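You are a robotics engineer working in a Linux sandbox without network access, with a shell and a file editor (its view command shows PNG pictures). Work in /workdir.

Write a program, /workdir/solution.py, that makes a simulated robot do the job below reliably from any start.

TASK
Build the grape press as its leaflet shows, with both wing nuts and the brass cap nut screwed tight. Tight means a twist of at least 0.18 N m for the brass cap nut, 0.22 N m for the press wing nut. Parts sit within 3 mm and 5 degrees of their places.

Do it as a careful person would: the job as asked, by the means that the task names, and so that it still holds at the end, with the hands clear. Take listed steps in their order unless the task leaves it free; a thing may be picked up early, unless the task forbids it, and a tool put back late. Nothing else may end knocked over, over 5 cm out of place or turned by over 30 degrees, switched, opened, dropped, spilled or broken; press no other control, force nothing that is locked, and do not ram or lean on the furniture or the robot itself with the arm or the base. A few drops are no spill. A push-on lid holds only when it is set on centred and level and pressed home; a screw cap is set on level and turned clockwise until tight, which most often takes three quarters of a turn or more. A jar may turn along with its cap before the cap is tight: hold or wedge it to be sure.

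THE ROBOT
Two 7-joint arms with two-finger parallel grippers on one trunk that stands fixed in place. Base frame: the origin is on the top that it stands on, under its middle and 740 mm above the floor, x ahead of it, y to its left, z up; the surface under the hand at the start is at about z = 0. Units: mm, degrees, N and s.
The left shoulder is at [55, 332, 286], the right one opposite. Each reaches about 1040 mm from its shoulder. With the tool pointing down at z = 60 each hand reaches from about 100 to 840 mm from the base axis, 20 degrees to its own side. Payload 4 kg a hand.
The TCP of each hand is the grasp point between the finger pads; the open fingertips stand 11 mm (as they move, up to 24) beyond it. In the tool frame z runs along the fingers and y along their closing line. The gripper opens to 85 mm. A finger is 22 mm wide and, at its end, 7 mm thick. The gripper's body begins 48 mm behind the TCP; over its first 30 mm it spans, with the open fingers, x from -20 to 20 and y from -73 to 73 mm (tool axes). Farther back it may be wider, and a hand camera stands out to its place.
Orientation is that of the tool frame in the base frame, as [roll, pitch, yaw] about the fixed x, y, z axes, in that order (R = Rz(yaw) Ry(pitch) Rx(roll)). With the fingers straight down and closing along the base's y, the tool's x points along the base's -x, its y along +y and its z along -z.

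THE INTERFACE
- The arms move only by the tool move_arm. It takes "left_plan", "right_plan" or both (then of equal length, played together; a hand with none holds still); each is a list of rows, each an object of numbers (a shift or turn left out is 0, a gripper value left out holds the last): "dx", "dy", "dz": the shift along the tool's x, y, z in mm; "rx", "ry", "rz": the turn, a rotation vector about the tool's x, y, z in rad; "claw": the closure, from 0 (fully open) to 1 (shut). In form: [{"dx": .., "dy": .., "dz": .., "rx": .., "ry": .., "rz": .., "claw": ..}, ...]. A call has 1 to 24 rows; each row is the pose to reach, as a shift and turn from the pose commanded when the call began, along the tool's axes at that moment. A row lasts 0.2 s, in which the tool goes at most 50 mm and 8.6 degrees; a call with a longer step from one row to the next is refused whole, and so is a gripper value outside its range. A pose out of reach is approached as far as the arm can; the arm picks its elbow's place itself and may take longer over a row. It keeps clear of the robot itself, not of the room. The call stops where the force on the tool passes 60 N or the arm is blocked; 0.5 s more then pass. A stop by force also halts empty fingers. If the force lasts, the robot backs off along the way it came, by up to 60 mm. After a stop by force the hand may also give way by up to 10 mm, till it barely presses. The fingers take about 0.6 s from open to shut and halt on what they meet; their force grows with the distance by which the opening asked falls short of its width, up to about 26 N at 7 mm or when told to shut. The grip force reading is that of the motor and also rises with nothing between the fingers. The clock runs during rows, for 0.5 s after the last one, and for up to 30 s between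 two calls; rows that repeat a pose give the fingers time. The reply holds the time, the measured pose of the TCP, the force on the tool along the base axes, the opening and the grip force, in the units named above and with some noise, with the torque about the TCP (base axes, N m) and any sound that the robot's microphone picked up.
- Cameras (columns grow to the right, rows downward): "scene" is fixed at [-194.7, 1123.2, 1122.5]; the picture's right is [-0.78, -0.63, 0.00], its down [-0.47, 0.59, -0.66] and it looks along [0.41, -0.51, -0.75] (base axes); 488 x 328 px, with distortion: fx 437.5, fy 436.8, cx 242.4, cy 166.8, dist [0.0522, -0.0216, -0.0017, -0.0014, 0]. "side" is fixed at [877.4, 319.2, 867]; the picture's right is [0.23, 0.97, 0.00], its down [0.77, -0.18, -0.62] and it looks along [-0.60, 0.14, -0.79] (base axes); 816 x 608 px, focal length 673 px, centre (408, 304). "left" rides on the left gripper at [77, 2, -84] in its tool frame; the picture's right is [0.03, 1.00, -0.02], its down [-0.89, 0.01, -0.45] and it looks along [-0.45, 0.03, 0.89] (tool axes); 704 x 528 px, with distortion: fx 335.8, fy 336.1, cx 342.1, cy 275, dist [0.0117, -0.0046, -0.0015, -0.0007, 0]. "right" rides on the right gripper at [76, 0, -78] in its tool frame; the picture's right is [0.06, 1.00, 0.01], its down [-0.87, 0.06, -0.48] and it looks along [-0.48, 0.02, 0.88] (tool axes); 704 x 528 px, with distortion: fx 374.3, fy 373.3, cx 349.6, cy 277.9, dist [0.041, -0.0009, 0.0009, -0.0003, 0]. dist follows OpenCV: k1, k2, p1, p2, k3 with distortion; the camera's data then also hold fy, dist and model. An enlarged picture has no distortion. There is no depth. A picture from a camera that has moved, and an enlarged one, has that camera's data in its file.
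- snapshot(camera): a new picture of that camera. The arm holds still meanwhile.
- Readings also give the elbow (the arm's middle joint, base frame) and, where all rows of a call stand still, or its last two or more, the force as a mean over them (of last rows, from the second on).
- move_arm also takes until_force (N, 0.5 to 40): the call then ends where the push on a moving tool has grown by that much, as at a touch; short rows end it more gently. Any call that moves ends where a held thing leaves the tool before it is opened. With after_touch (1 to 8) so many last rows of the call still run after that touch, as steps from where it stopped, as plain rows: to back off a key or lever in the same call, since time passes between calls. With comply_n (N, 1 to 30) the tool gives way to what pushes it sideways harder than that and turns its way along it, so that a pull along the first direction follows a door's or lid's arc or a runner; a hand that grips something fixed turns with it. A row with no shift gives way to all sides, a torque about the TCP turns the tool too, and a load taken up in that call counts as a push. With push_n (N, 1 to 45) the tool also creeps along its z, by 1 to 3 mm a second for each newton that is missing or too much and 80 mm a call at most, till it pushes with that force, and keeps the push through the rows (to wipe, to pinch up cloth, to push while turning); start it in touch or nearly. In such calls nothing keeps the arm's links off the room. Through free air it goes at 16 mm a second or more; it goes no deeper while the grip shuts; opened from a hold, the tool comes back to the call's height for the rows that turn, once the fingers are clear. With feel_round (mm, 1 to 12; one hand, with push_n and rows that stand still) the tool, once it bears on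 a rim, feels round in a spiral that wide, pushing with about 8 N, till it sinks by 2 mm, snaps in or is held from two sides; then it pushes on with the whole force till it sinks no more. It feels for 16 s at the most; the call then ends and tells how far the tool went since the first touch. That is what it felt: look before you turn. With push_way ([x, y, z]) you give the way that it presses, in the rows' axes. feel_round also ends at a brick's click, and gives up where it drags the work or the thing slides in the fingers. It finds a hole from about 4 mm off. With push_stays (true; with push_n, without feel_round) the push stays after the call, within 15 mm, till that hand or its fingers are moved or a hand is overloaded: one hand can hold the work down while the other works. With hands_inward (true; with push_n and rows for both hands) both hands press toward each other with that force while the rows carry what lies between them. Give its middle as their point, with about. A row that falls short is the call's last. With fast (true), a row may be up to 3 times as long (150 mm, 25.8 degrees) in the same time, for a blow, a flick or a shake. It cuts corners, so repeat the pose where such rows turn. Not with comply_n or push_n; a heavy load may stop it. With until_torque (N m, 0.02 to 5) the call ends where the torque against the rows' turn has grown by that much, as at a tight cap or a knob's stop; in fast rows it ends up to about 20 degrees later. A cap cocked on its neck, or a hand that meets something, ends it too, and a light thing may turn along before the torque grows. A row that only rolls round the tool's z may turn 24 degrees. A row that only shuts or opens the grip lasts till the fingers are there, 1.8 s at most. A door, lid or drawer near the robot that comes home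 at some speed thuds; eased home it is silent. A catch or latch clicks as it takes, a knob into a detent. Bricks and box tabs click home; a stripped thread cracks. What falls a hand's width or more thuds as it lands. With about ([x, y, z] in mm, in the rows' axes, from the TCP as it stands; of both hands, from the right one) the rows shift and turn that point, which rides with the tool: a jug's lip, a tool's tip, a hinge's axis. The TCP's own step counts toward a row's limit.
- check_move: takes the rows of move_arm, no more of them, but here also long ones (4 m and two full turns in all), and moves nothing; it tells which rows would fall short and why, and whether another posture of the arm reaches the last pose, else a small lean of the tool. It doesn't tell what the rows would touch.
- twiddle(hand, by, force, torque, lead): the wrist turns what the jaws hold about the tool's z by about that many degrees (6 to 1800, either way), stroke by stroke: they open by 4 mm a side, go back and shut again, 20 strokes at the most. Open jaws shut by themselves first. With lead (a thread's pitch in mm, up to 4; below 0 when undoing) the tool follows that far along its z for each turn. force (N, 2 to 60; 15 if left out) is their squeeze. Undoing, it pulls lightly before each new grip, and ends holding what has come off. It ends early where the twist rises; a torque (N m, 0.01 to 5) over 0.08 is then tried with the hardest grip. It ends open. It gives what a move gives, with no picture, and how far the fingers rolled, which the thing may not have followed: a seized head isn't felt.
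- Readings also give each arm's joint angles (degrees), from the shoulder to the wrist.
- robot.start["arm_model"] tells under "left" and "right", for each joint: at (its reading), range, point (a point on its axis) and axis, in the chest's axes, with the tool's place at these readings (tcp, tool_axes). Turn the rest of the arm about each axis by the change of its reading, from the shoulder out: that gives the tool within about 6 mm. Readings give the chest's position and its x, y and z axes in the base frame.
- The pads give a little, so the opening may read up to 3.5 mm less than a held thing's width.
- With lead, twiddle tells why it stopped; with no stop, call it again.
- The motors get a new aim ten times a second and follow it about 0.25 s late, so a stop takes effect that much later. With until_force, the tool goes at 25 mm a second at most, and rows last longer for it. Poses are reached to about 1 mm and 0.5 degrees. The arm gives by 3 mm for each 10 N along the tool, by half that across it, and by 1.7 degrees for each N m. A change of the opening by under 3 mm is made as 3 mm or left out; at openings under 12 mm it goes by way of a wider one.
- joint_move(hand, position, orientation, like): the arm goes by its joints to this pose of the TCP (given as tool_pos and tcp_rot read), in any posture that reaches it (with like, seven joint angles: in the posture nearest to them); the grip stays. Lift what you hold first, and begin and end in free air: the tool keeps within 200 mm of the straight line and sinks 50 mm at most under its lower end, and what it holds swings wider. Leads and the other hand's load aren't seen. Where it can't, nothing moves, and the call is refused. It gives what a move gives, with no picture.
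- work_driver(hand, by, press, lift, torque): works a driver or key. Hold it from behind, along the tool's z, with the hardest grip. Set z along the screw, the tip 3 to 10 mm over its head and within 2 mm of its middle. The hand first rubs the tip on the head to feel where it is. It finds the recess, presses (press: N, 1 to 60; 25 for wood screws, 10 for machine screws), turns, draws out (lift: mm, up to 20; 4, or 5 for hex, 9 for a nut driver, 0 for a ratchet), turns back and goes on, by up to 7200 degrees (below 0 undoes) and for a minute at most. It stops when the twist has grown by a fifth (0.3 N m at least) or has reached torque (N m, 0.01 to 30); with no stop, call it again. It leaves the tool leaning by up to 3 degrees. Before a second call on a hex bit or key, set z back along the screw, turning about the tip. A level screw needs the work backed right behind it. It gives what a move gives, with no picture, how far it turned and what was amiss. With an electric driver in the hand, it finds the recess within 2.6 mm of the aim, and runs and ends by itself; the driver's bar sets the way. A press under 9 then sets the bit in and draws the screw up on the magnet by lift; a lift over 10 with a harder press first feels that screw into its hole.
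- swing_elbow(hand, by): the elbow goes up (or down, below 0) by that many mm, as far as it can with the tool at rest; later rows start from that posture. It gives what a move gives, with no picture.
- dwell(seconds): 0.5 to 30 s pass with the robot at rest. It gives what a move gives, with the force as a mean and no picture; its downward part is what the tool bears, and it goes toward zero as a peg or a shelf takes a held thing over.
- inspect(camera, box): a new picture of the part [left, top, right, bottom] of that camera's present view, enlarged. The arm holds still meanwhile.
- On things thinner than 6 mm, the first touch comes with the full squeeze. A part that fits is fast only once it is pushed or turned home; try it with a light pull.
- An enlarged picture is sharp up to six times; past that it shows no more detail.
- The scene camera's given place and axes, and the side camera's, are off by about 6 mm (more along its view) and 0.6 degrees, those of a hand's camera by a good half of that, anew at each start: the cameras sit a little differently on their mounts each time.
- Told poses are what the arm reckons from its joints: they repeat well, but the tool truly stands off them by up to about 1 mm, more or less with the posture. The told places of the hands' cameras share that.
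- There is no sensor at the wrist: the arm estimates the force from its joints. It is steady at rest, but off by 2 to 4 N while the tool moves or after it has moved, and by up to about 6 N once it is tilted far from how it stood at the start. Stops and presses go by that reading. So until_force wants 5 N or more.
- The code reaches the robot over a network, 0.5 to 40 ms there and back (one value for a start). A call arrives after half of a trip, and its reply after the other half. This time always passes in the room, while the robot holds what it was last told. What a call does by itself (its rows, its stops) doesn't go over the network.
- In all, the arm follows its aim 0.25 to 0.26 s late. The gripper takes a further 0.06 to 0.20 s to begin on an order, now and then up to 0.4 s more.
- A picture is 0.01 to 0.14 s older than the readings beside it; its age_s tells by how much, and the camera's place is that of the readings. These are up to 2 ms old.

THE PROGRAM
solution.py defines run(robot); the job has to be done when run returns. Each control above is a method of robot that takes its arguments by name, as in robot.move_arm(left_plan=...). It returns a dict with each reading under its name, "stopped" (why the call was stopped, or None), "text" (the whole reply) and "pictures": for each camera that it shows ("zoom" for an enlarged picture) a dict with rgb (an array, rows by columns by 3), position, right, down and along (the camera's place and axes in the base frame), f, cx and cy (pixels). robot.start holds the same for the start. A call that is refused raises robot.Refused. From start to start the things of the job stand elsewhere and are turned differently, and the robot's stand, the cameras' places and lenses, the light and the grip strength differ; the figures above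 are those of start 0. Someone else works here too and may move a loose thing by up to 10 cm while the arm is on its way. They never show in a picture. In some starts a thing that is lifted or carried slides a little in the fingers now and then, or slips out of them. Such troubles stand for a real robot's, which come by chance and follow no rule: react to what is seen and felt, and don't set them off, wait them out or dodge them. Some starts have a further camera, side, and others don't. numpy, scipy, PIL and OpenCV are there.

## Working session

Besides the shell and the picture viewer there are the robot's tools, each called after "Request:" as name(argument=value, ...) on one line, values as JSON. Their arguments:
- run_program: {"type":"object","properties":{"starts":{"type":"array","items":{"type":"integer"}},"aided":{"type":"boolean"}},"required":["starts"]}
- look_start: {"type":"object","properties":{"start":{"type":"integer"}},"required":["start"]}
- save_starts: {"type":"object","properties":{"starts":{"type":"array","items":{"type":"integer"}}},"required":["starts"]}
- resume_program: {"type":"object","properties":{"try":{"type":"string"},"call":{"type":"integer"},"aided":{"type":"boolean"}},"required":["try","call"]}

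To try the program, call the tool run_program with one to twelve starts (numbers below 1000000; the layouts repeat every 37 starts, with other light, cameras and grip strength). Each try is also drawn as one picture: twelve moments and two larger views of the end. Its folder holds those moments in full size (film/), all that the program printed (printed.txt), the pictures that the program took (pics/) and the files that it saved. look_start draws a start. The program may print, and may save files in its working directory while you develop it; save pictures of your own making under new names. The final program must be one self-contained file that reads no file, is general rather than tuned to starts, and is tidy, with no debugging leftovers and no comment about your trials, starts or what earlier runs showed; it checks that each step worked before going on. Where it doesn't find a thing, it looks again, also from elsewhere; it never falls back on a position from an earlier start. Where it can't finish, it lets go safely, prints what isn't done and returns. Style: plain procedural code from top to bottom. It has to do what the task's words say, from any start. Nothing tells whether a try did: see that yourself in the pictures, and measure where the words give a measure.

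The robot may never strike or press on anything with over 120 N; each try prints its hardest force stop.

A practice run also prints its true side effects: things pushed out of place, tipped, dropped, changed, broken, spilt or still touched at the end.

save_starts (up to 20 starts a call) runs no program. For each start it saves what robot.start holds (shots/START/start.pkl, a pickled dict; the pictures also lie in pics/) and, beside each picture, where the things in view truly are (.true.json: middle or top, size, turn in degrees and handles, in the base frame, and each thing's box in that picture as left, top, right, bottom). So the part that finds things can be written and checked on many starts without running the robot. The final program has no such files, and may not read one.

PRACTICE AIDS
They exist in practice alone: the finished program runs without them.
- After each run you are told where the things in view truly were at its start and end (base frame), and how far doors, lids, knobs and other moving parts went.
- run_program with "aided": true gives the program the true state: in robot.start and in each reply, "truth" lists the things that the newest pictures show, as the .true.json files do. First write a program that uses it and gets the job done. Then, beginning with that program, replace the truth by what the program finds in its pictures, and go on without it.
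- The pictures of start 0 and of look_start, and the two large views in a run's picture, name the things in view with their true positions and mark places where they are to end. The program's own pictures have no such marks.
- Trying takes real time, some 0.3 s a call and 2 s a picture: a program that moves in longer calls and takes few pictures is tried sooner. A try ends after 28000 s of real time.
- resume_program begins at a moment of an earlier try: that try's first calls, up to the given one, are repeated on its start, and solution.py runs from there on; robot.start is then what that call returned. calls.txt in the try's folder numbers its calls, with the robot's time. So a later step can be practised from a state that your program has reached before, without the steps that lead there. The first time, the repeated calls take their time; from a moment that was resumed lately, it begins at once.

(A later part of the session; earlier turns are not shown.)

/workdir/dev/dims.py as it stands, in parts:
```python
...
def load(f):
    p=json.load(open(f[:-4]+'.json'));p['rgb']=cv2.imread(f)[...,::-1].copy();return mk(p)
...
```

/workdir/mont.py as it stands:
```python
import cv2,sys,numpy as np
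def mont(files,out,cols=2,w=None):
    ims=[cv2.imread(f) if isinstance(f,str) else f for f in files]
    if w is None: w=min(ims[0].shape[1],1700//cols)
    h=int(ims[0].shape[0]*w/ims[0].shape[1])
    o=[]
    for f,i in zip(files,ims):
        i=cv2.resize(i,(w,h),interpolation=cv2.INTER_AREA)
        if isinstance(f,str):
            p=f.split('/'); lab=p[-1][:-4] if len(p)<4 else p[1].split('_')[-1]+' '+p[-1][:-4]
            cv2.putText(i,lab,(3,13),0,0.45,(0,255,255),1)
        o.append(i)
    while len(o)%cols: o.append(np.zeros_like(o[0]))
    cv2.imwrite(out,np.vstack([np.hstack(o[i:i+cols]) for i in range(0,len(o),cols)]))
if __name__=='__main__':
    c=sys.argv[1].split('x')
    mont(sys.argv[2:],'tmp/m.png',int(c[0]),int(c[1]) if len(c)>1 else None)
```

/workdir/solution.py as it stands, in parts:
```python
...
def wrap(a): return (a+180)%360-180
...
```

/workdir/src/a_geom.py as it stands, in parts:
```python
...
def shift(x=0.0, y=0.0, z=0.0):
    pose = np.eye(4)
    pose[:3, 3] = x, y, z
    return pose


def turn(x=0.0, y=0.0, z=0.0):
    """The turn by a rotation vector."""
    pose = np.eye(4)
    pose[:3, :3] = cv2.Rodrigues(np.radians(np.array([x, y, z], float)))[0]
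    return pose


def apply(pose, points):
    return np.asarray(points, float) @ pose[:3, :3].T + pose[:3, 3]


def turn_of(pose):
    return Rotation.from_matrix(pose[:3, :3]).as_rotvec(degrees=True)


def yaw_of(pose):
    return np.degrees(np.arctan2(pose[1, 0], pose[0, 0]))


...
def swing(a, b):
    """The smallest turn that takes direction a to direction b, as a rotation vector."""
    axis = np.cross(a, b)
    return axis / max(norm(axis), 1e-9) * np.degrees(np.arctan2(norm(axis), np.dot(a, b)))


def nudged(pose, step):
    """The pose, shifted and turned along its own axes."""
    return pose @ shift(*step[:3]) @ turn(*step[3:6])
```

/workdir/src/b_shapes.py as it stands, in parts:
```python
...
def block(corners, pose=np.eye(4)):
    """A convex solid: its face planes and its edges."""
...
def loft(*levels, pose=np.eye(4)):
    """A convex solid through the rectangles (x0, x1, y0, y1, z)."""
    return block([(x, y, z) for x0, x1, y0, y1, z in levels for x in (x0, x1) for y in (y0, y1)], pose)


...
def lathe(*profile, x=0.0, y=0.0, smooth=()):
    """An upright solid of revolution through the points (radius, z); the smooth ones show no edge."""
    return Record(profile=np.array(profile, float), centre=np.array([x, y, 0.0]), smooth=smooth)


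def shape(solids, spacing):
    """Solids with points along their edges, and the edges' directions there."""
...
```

View /workdir/tmp/m.png

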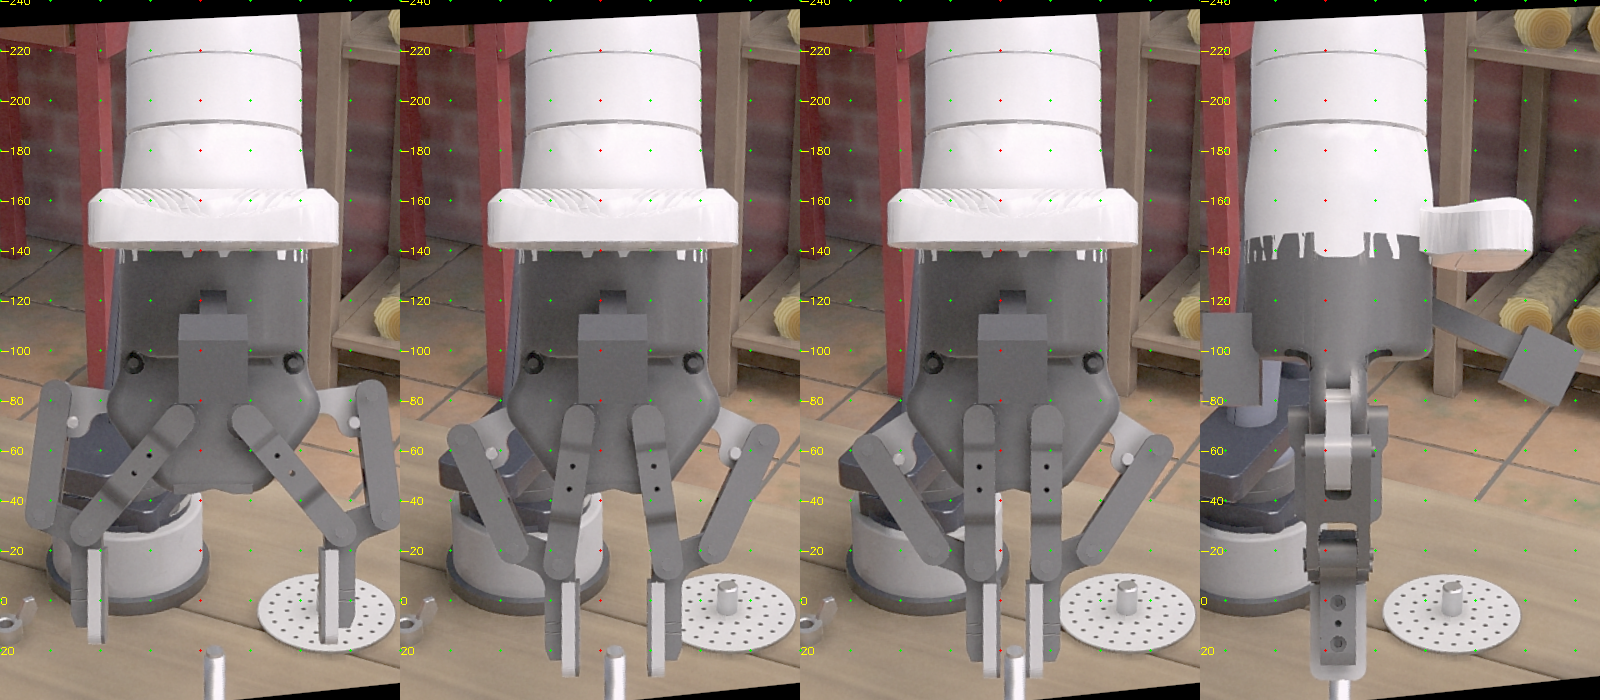

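```bash
cd /workdir
python3 - <<'E'
import pickle
d=pickle.load(open('shots/0/start.pkl','rb'))
print(d.keys())
m=d['arm_model']['left']
print(m if not isinstance(m,dict) else {k:v for k,v in m.items()})
E
python3 mont.py 3x640 shots/0/pics/000_scene.png shots/9/pics/000_scene.png shots/17/pics/000_scene.png shots/0/pics/000_side.png shots/9/pics/000_side.png shots/17/pics/000_side.png
```

```text
dict_keys(['stopped', 'text', 'time_s', 'left_tool_pos', 'left_tcp_rot', 'left_force', 'left_torque', 'left_grip_width', 'left_gripper_force', 'left_joint angles', 'left_elbow', 'right_tool_pos', 'right_tcp_rot', 'right_force', 'right_torque', 'right_grip_width', 'right_gripper_force', 'right_joint angles', 'right_elbow', 'chest position', 'chest axes', 'pictures', 'arm_model'])
{'at': [-63.79, 5.7, 9.03, 96.77, -0.92, 77.61, -107.06], 'range': [[-175.0, 175.0], [-126.0, 126.0], [-175.0, 175.0], [2.0, 145.0], [-175.0, 175.0], [-117.0, 117.0], [-175.0, 175.0]], 'point': [[60.0, 330.0, -128.3], [55.2, 332.4, 0.0], [58.7, 353.9, 209.4], [74.0, 370.8, 418.6], [139.7, 563.6, 373.8], [170.1, 662.4, 351.0], [170.3, 662.3, 183.6]], 'axis': [[0.0, 0.0, -1.0], [-0.8972, 0.4416, 0.0], [0.0439, 0.0891, 0.9951], [-0.9551, 0.296, 0.0156], [0.2859, 0.9339, -0.2147], [-0.9562, 0.2927, -0.0001], [0.0001, -0.0002, -1.0]], 'slides': [False, False, False, False, False, False, False], 'tcp': [170.3, 662.3, 41.5], 'tool_axes': [[-1.0, -0.0007, -0.0001], [-0.0007, 1.0, -0.0002], [0.0001, -0.0002, -1.0]]}
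```

View /workdir/tmp/m.png

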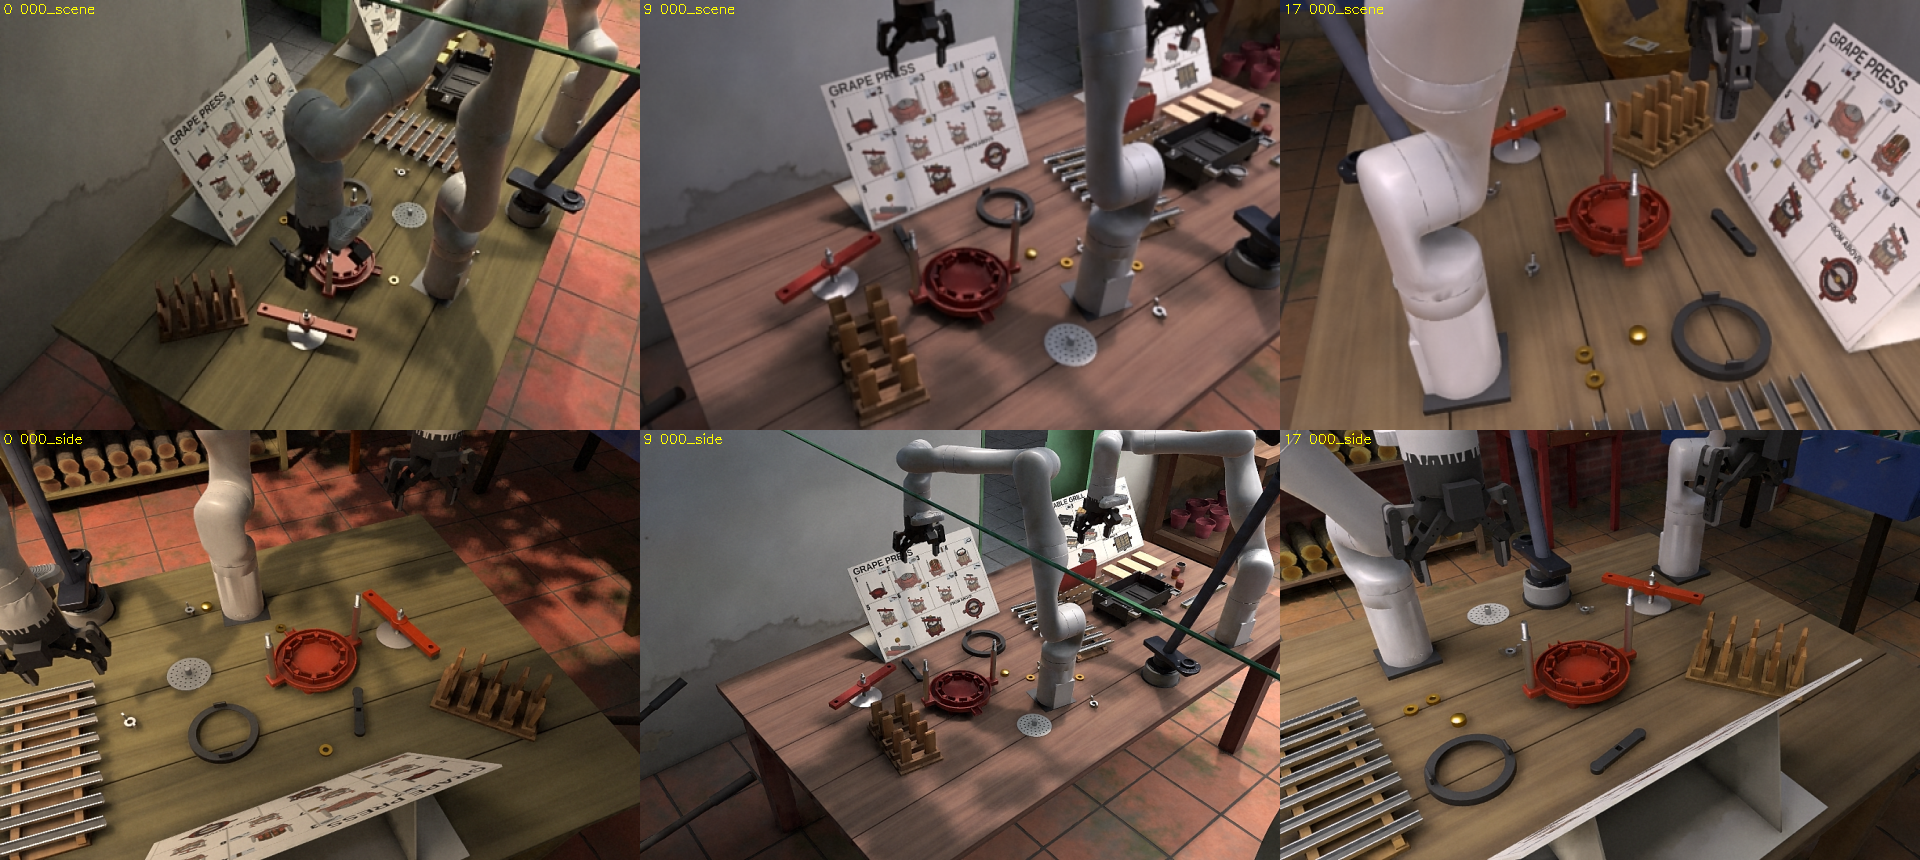

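```bash
cd /workdir && df -h . | tail -1 && cat > src/c_parts.py <<'E'

# ---------------------------------------------------------------- the parts, at their nominal size

POST = 102
SLOT_RADIUS = 58.1
FLOOR = 30


def base_shape():
    solids = [lathe((0, 27), (87, 27), (87, 42), (84, 42), (84, FLOOR), (0, FLOOR))]
    for slot in range(10):
        at = turn(z=36 * slot)
        solids += [loft((63.5, 67.5, -20.6, 20.6, FLOOR), (63.5, 67.5, -20.6, 20.6, 47), (65.5, 67.5, -20.6, 20.6, 50), pose=at),
                   loft((49.8, 52.7, -11, 11, FLOOR), (49.8, 52.7, -11, 11, 47), (49.8, 50.7, -11, 11, 50), pose=at),
                   block([(x, side * y, z) for x, y in ((54.7, 2.56), (64.7, 5.7)) for side in (-1, 1) for z in (FLOOR, 50)],
                         at @ turn(z=18))]
    for side in (-1, 1):
        solids += [lathe((8, 42), (8, 158.8), (6.8, 160), (4.8, 160), (4.8, 193.3), (4, 195), (0, 195), x=side * POST),
                   box(side * 86, side * 115, -13.5, 13.5, 25, 42)]
    return shape(solids, 4)


def rack_shape():
    solids = [box(-60, 60, -105, 105, 0, 9.5)]
    for row in range(-2, 3):
        solids += [box(-55, 55, side * 6, side * 12.6, 9.5, 31.5, shift(y=42 * row)) for side in (-1, 1)]
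    return shape(solids, 4)


def stave_solid(pose=np.eye(4)):
    return loft((-11.5, 11.5, -2.6, 2.6, 0), (-14, 14, -5, 5, 4.3), (-14, 14, -5, 5, 95.7), (-11.5, 11.5, -2.6, 2.6, 100), pose=pose)


def hoop_shape():
    return shape([lathe((69.5, 0), (68.2, 15), (53, 15), (53, 13), (65.2, 13), (68.5, 0)),
                  box(-13, 13, 58, 63, 15, 33), box(-13, 13, -63, -58, 15, 33)], 3)


def crossbar_shape():
    return shape([lathe((47, 0), (47, 4.5), (8, 14), (8, 41), (18, 41), (18, 65), (17, 66), (8, 66), (8, 78), (0, 78)),
                  box(-118, 118, -13, 13, 44, 60),
                  loft((-4.5, 4.5, -4.5, 4.5, 78), (-4.5, 4.5, -4.5, 4.5, 89.3), (-2.6, 2.6, -2.6, 2.6, 92)),
                  lathe((2.8, 92), (2.8, 100), (2, 101), (0, 101)),
                  lathe((5.85, 60.1), (0, 60.1), x=POST), lathe((5.85, 60.1), (0, 60.1), x=-POST)], 3)


def handle_shape():
    solids = []
    for side in (-1, 1):
        solids += [box(side * 5.3, side * 44, -8.7, 8.7, 0, 14), box(-5.3, 5.3, side * 5.3, side * 8.7, 0, 14),
                   lathe((11, 0), (11, 13), (10, 13.9), (0, 13.9), x=side * 50)]
    return shape(solids, 2)


def ring(radius, height):
    return lathe((5.4, 0), (radius, 0), (radius, height), (6.2, height), (5.4, height - 0.8), (5.4, 0), smooth=(5,))


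def wing_nut_shape():
    wing = (8.5, 1.8), (18, 4.6), (24, 14), (22, 22.6), (15.2, 22.6), (8.5, 10.5)
    return shape([ring(11, 11)] + [block([(side * x, y, z) for x, z in wing for y in (-1.9, 1.9)]) for side in (-1, 1)], 1.5)


RACK_SEATS = [shift(33 * side, 42 * row, 10) for row in range(-2, 3) for side in (-1, 1)]
SHAPES = {
    "base": base_shape(),
    "rack": rack_shape(),
    "full rack": shape(rack_shape().solids + [stave_solid(seat) for seat in RACK_SEATS], 4),
    "stave": shape([stave_solid()], 2),
    "strainer": shape([lathe((47, 0), (47, 3.5), (7, 3.5), (7, 22.8), (5.9, 24), (0, 24))], 3),
    "hoop": hoop_shape(),
    "crossbar": crossbar_shape(),
    "washer": shape([ring(12.5, 8)], 1.5),
    "wing nut": wing_nut_shape(),
    "handle": handle_shape(),
    "cap nut": shape([lathe((13, 0), (13, 13), (10.4, 15.7), (5.9, 18.1), (0, 19), smooth=(2, 3))], 1.5),
}

E
cat > src/d_arms.py <<'E'

# ---------------------------------------------------------------- the arms

SIDE = {"left": 1, "right": -1}
SHOULDER = {hand: np.array([60, 330 * side, 285.7]) for hand, side in SIDE.items()}
UPPER_ARM, FOREARM, WRIST_TO_TCP = 420.8, 314.4, 309.5
DOWN = turn(x=180)
TRAVEL_HEIGHT = 370


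def fingertip(opening):
    """How far the fingertips stand beyond the TCP."""
    return np.sqrt(57 ** 2 - (opening / 2 - 6) ** 2) - 33


def tool_pose(job, hand):
    pose = shift(*job.reading[hand + "_tool_pos"])
    pose[:3, :3] = Rotation.from_euler("xyz", job.reading[hand + "_tcp_rot"], degrees=True).as_matrix()
    return pose


def posture(hand, pose):
    """The elbow's bend, the forearm's roll, the wrist's bend and the hand's roll at a tool pose."""
    x, y, z = apply(pose, (0, 0, -WRIST_TO_TCP)) - SHOULDER[hand]
    elbow = np.arccos(np.clip((x * x + y * y + z * z - UPPER_ARM ** 2 - FOREARM ** 2) / (2 * UPPER_ARM * FOREARM), -1, 1))
    slope = np.arctan2(np.hypot(x, y), z) + np.arctan2(UPPER_ARM * np.sin(elbow), FOREARM + UPPER_ARM * np.cos(elbow))
    axes = turn(y=-np.degrees(slope)) @ turn(z=-np.degrees(np.arctan2(y, x))) @ pose
    return np.degrees([elbow, np.arctan2(axes[1, 2], axes[0, 2]), np.arccos(axes[2, 2]), np.arctan2(-axes[2, 1], axes[2, 0])])


def leeway(hand, pose):
    """The angle that is left to the nearest joint limit; it is negative out of reach."""
    elbow, forearm, wrist, roll = posture(hand, pose)
    return min(elbow - 14, 142 - elbow, 80 - abs(forearm), wrist - 14, 114 - wrist, 158 - abs(roll))


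def to_polar(hand, pose, roll=None):
    """A tool pose as bearing and distance from the shoulder, height, two leans and twist."""
    x, y = pose[:2, 3] - SHOULDER[hand][:2]
    bearing = np.degrees(np.arctan2(y, x))
    axes = turn(z=-bearing) @ pose
    lean = swing((0, 0, -1), axes[:3, 2])
    roll = posture(hand, pose)[3] if roll is None else roll
    return np.array([bearing, np.hypot(x, y), pose[2, 3], *lean[:2], wrap(yaw_of(turn(*-lean) @ axes) + roll) - roll])


def from_polar(hand, polar):
    bearing, distance, height, lean_x, lean_y, twist = polar
    return shift(*SHOULDER[hand][:2]) @ turn(z=bearing) @ shift(distance, 0, height) @ turn(lean_x, lean_y) @ turn(z=twist) @ DOWN


def raised(hand, polar, height):
    """The polar pose lifted to a height: upright at the top, within reach and clear of the robot."""
    if polar[2] >= height:
        return polar
    share = np.clip((height - 150) / (TRAVEL_HEIGHT - 150), 0, 1)
    x, y = from_polar(hand, polar)[:2, 3] - SHOULDER[hand][:2]
    if y * SIDE[hand] < -150:
        x += share * max(0, 130 - x)
    distance = np.hypot(x, y)
    polar = np.array([np.degrees(np.arctan2(y, x)), distance + share * max(0, 200 - distance), height,
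                      *polar[3:5] * (1 - share), np.clip(polar[5], -155 - 25 * (1 - share), 155 + 25 * (1 - share))])
    while polar[1] > 400 and (np.array([-1, 0, 1, 0]) * posture(hand, from_polar(hand, polar)) > [-16, 0, 113, 0]).any():
        polar[1] -= 5
    return polar


def route(job, hand, goal):
    """Tool poses that lead up, across and down to the goal."""
    start = to_polar(hand, tool_pose(job, hand), job.reading[hand + "_joint angles"][6] * SIDE[hand])
    end = to_polar(hand, goal)
    heights = np.linspace(150, TRAVEL_HEIGHT, 5)
    up, down = ([polar] + [raised(hand, polar, height) for height in heights] for polar in (start, end))
    middle = (up[-1] + down[-1]) / 2
    sweep = abs(up[-1][0] - down[-1][0])
    bulge = max(middle[1] * np.cos(np.radians(sweep / 2)), min(7 * sweep, 330)) - middle[1]
    across = [up[-1] + (down[-1] - up[-1]) * t + np.array([0, 4 * t * (1 - t) * bulge, 0, 0, 0, 0]) for t in np.linspace(0, 1, 13)]
    corners = up + across + down[::-1]
    return [from_polar(hand, a + (b - a) * t) for a, b in zip(corners, corners[1:]) for t in np.linspace(0, 1, 20)]


def line(start, goal):
    step = inv(start) @ goal
    return [nudged(start, np.r_[step[:3, 3], turn_of(step)] * t) for t in np.linspace(0, 1, 200)]


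def paced(path, stride=40):
    """A finely spaced path thinned out to one pose for each row."""
    steps = [inv(a) @ b for a, b in zip(path, path[1:])]
    done = np.cumsum([0] + [max(norm(step[:3, 3]) / stride, norm(turn_of(step)) / 6.5) + 1e-6 for step in steps])
    marks = np.linspace(0, done[-1], int(done[-1]) + 2)[1:]
    return [path[round(index)] for index in np.interp(marks, done, range(len(path)))]


def rows_from(origin, poses):
    steps = [inv(origin) @ pose for pose in poses]
    return [dict(zip(("dx", "dy", "dz", "rx", "ry", "rz"), np.r_[step[:3, 3], np.radians(turn_of(step))].round(5).tolist()))
            for step in steps]


def send(job, hand, rows, **options):
    """Plays the rows and tells whether they ran to their end."""
    job.reading = job.robot.move_arm(**{hand + "_plan": rows}, **options)
    return not job.reading["stopped"] and "out of reach" not in job.reading["text"]


def follow(job, hand, poses, **options):
    return all(send(job, hand, rows_from(tool_pose(job, hand), poses[first:first + 24]), **options)
               for first in range(0, len(poses), 24))


def travel(job, hand, goal):
    return follow(job, hand, paced(route(job, hand, goal)))


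def move(job, hand, goal, stride=40, **options):
    return follow(job, hand, paced(line(tool_pose(job, hand), goal), stride), **options)


def park(job, hand):
    rest = from_polar(hand, (72 * SIDE[hand], 350, 400, 0, 0, 0))
    if norm((tool_pose(job, hand) - rest)[:3, 3]) > 30:
        travel(job, hand, rest)

E
cat > dev/x_survey.py <<'E'
import time,pickle
def run(robot):
    job=Record(robot=robot,reading=robot.start)
    t=time.time();log=[]
    order=sorted(SIDE,key=lambda h:tool_pose(job,h)[1,3]*SIDE[h])
    park(job,order[1])
    for hand in order:
        for az in range(-65,101 if hand=='left' else 40,33):
            T=from_polar(hand,(az*SIDE[hand],480,400,0,0,90*SIDE[hand]))
            ok=travel(job,hand,T)
            print(hand,az,ok,(tool_pose(job,hand)-T)[:3,3].round(1),job.reading[hand+'_joint angles'],posture(hand,T).round(),'' if ok else job.reading['text'][-300:])
            for b in ([0,0,440,330],[264,0,704,330]):
                robot.inspect(camera=hand,box=b);log.append((hand,tool_pose(job,hand),job.reading[hand+'_grip_width']))
        park(job,hand)
    pickle.dump(log,open('log.pkl','wb'))
    print('wall',time.time()-t,'sim',job.reading['time_s'])
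E
cat src/*.py dev/x_survey.py > solution.py
python3 - <<'E'
exec(open('solution.py').read())
import pickle
class R:
    def __init__(s): s.start=pickle.load(open('shots/0/start.pkl','rb')); s.r=dict(s.start)
    def move_arm(s,**k):
        h='left' if 'left_plan' in k else 'right'; rows=k[h+'_plan']; T=tool_pose(Record(reading=s.r),h);P=T
        for r in rows:
            Q=nudged(T,np.r_[r['dx'],r['dy'],r['dz'],np.degrees([r['rx'],r['ry'],r['rz']])]);d=inv(P)@Q;P=Q
            assert norm(d[:3,3])<50 and norm(turn_of(d))<8.6,(d,)
            if leeway(h,Q)<-3: print('leeway',posture(h,Q))
        s.r=dict(s.r);s.r[h+'_tool_pos']=Q[:3,3];s.r[h+'_tcp_rot']=Rotation.from_matrix(Q[:3,:3]).as_euler('xyz',degrees=True);s.r[h+'_joint angles']=[0]*6+[posture(h,Q)[3]*SIDE[h]]
        return s.r
    def inspect(s,**k): pass
r=R()
for h in SIDE: print(posture(h,tool_pose(Record(reading=r.start),h)),r.start[h+'_joint angles'])
run(r)
E
rm -f log.pkl
```

```text
/dev/vda        252G  1.8G   80G   3% /
[ 9.65230908e+01  2.26322143e-15  7.76039998e+01 -1.08362501e+02] [-63.8, 5.7, 9.0, 96.8, -0.9, 77.6, -107.1]
[ 7.98789969e+01 -8.25787095e-02  7.14353554e+01 -1.28454486e+02] [51.0, 28.6, -0.6, 79.9, 0.3, 71.4, 128.4]
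right -65 True [-0. -0. -0.] [0, 0, 0, 0, 0, 0, np.float64(-89.9997078714161)] [60. -0. 97. 90.] 
right -32 True [ 0.  0. -0.] [0, 0, 0, 0, 0, 0, np.float64(-89.99976072958968)] [60. -0. 97. 90.] 
right 1 True [-0. -0. -0.] [0, 0, 0, 0, 0, 0, np.float64(-89.99983735724898)] [60. -0. 97. 90.] 
right 34 True [-0. -0. -0.] [0, 0, 0, 0, 0, 0, np.float64(-89.99993735839304)] [60. -0. 97. 90.] 
left -65 True [0. 0. 0.] [0, 0, 0, 0, 0, 0, np.float64(-90.00001928305613)] [ 60.  -0.  97. -90.] 
left -32 True [-0.  0.  0.] [0, 0, 0, 0, 0, 0, np.float64(-90.00009648299175)] [ 60.  -0.  97. -90.] 
left 1 True [0. 0. 0.] [0, 0, 0, 0, 0, 0, np.float64(-90.00017352121193)] [ 60.  -0.  97. -90.] 
left 34 True [-0.  0.  0.] [0, 0, 0, 0, 0, 0, np.float64(-90.00025076389916)] [ 60.  -0.  97. -90.] 
left 67 True [ 0. -0. -0.] [0, 0, 0, 0, 0, 0, np.float64(-89.9997556600261)] [ 60.  -0.  97. -90.] 
left 100 True [ 0.  0. -0.] [0, 0, 0, 0, 0, 0, np.float64(-89.99983252258674)] [ 60.  -0.  97. -90.] 
wall 0.46189379692077637 sim 0.0
```

```bash
cd /workdir && echo "    print(' '*3000)" >> dev/x_survey.py && cat src/*.py dev/x_survey.py > solution.py
```

```text
(no output)
```

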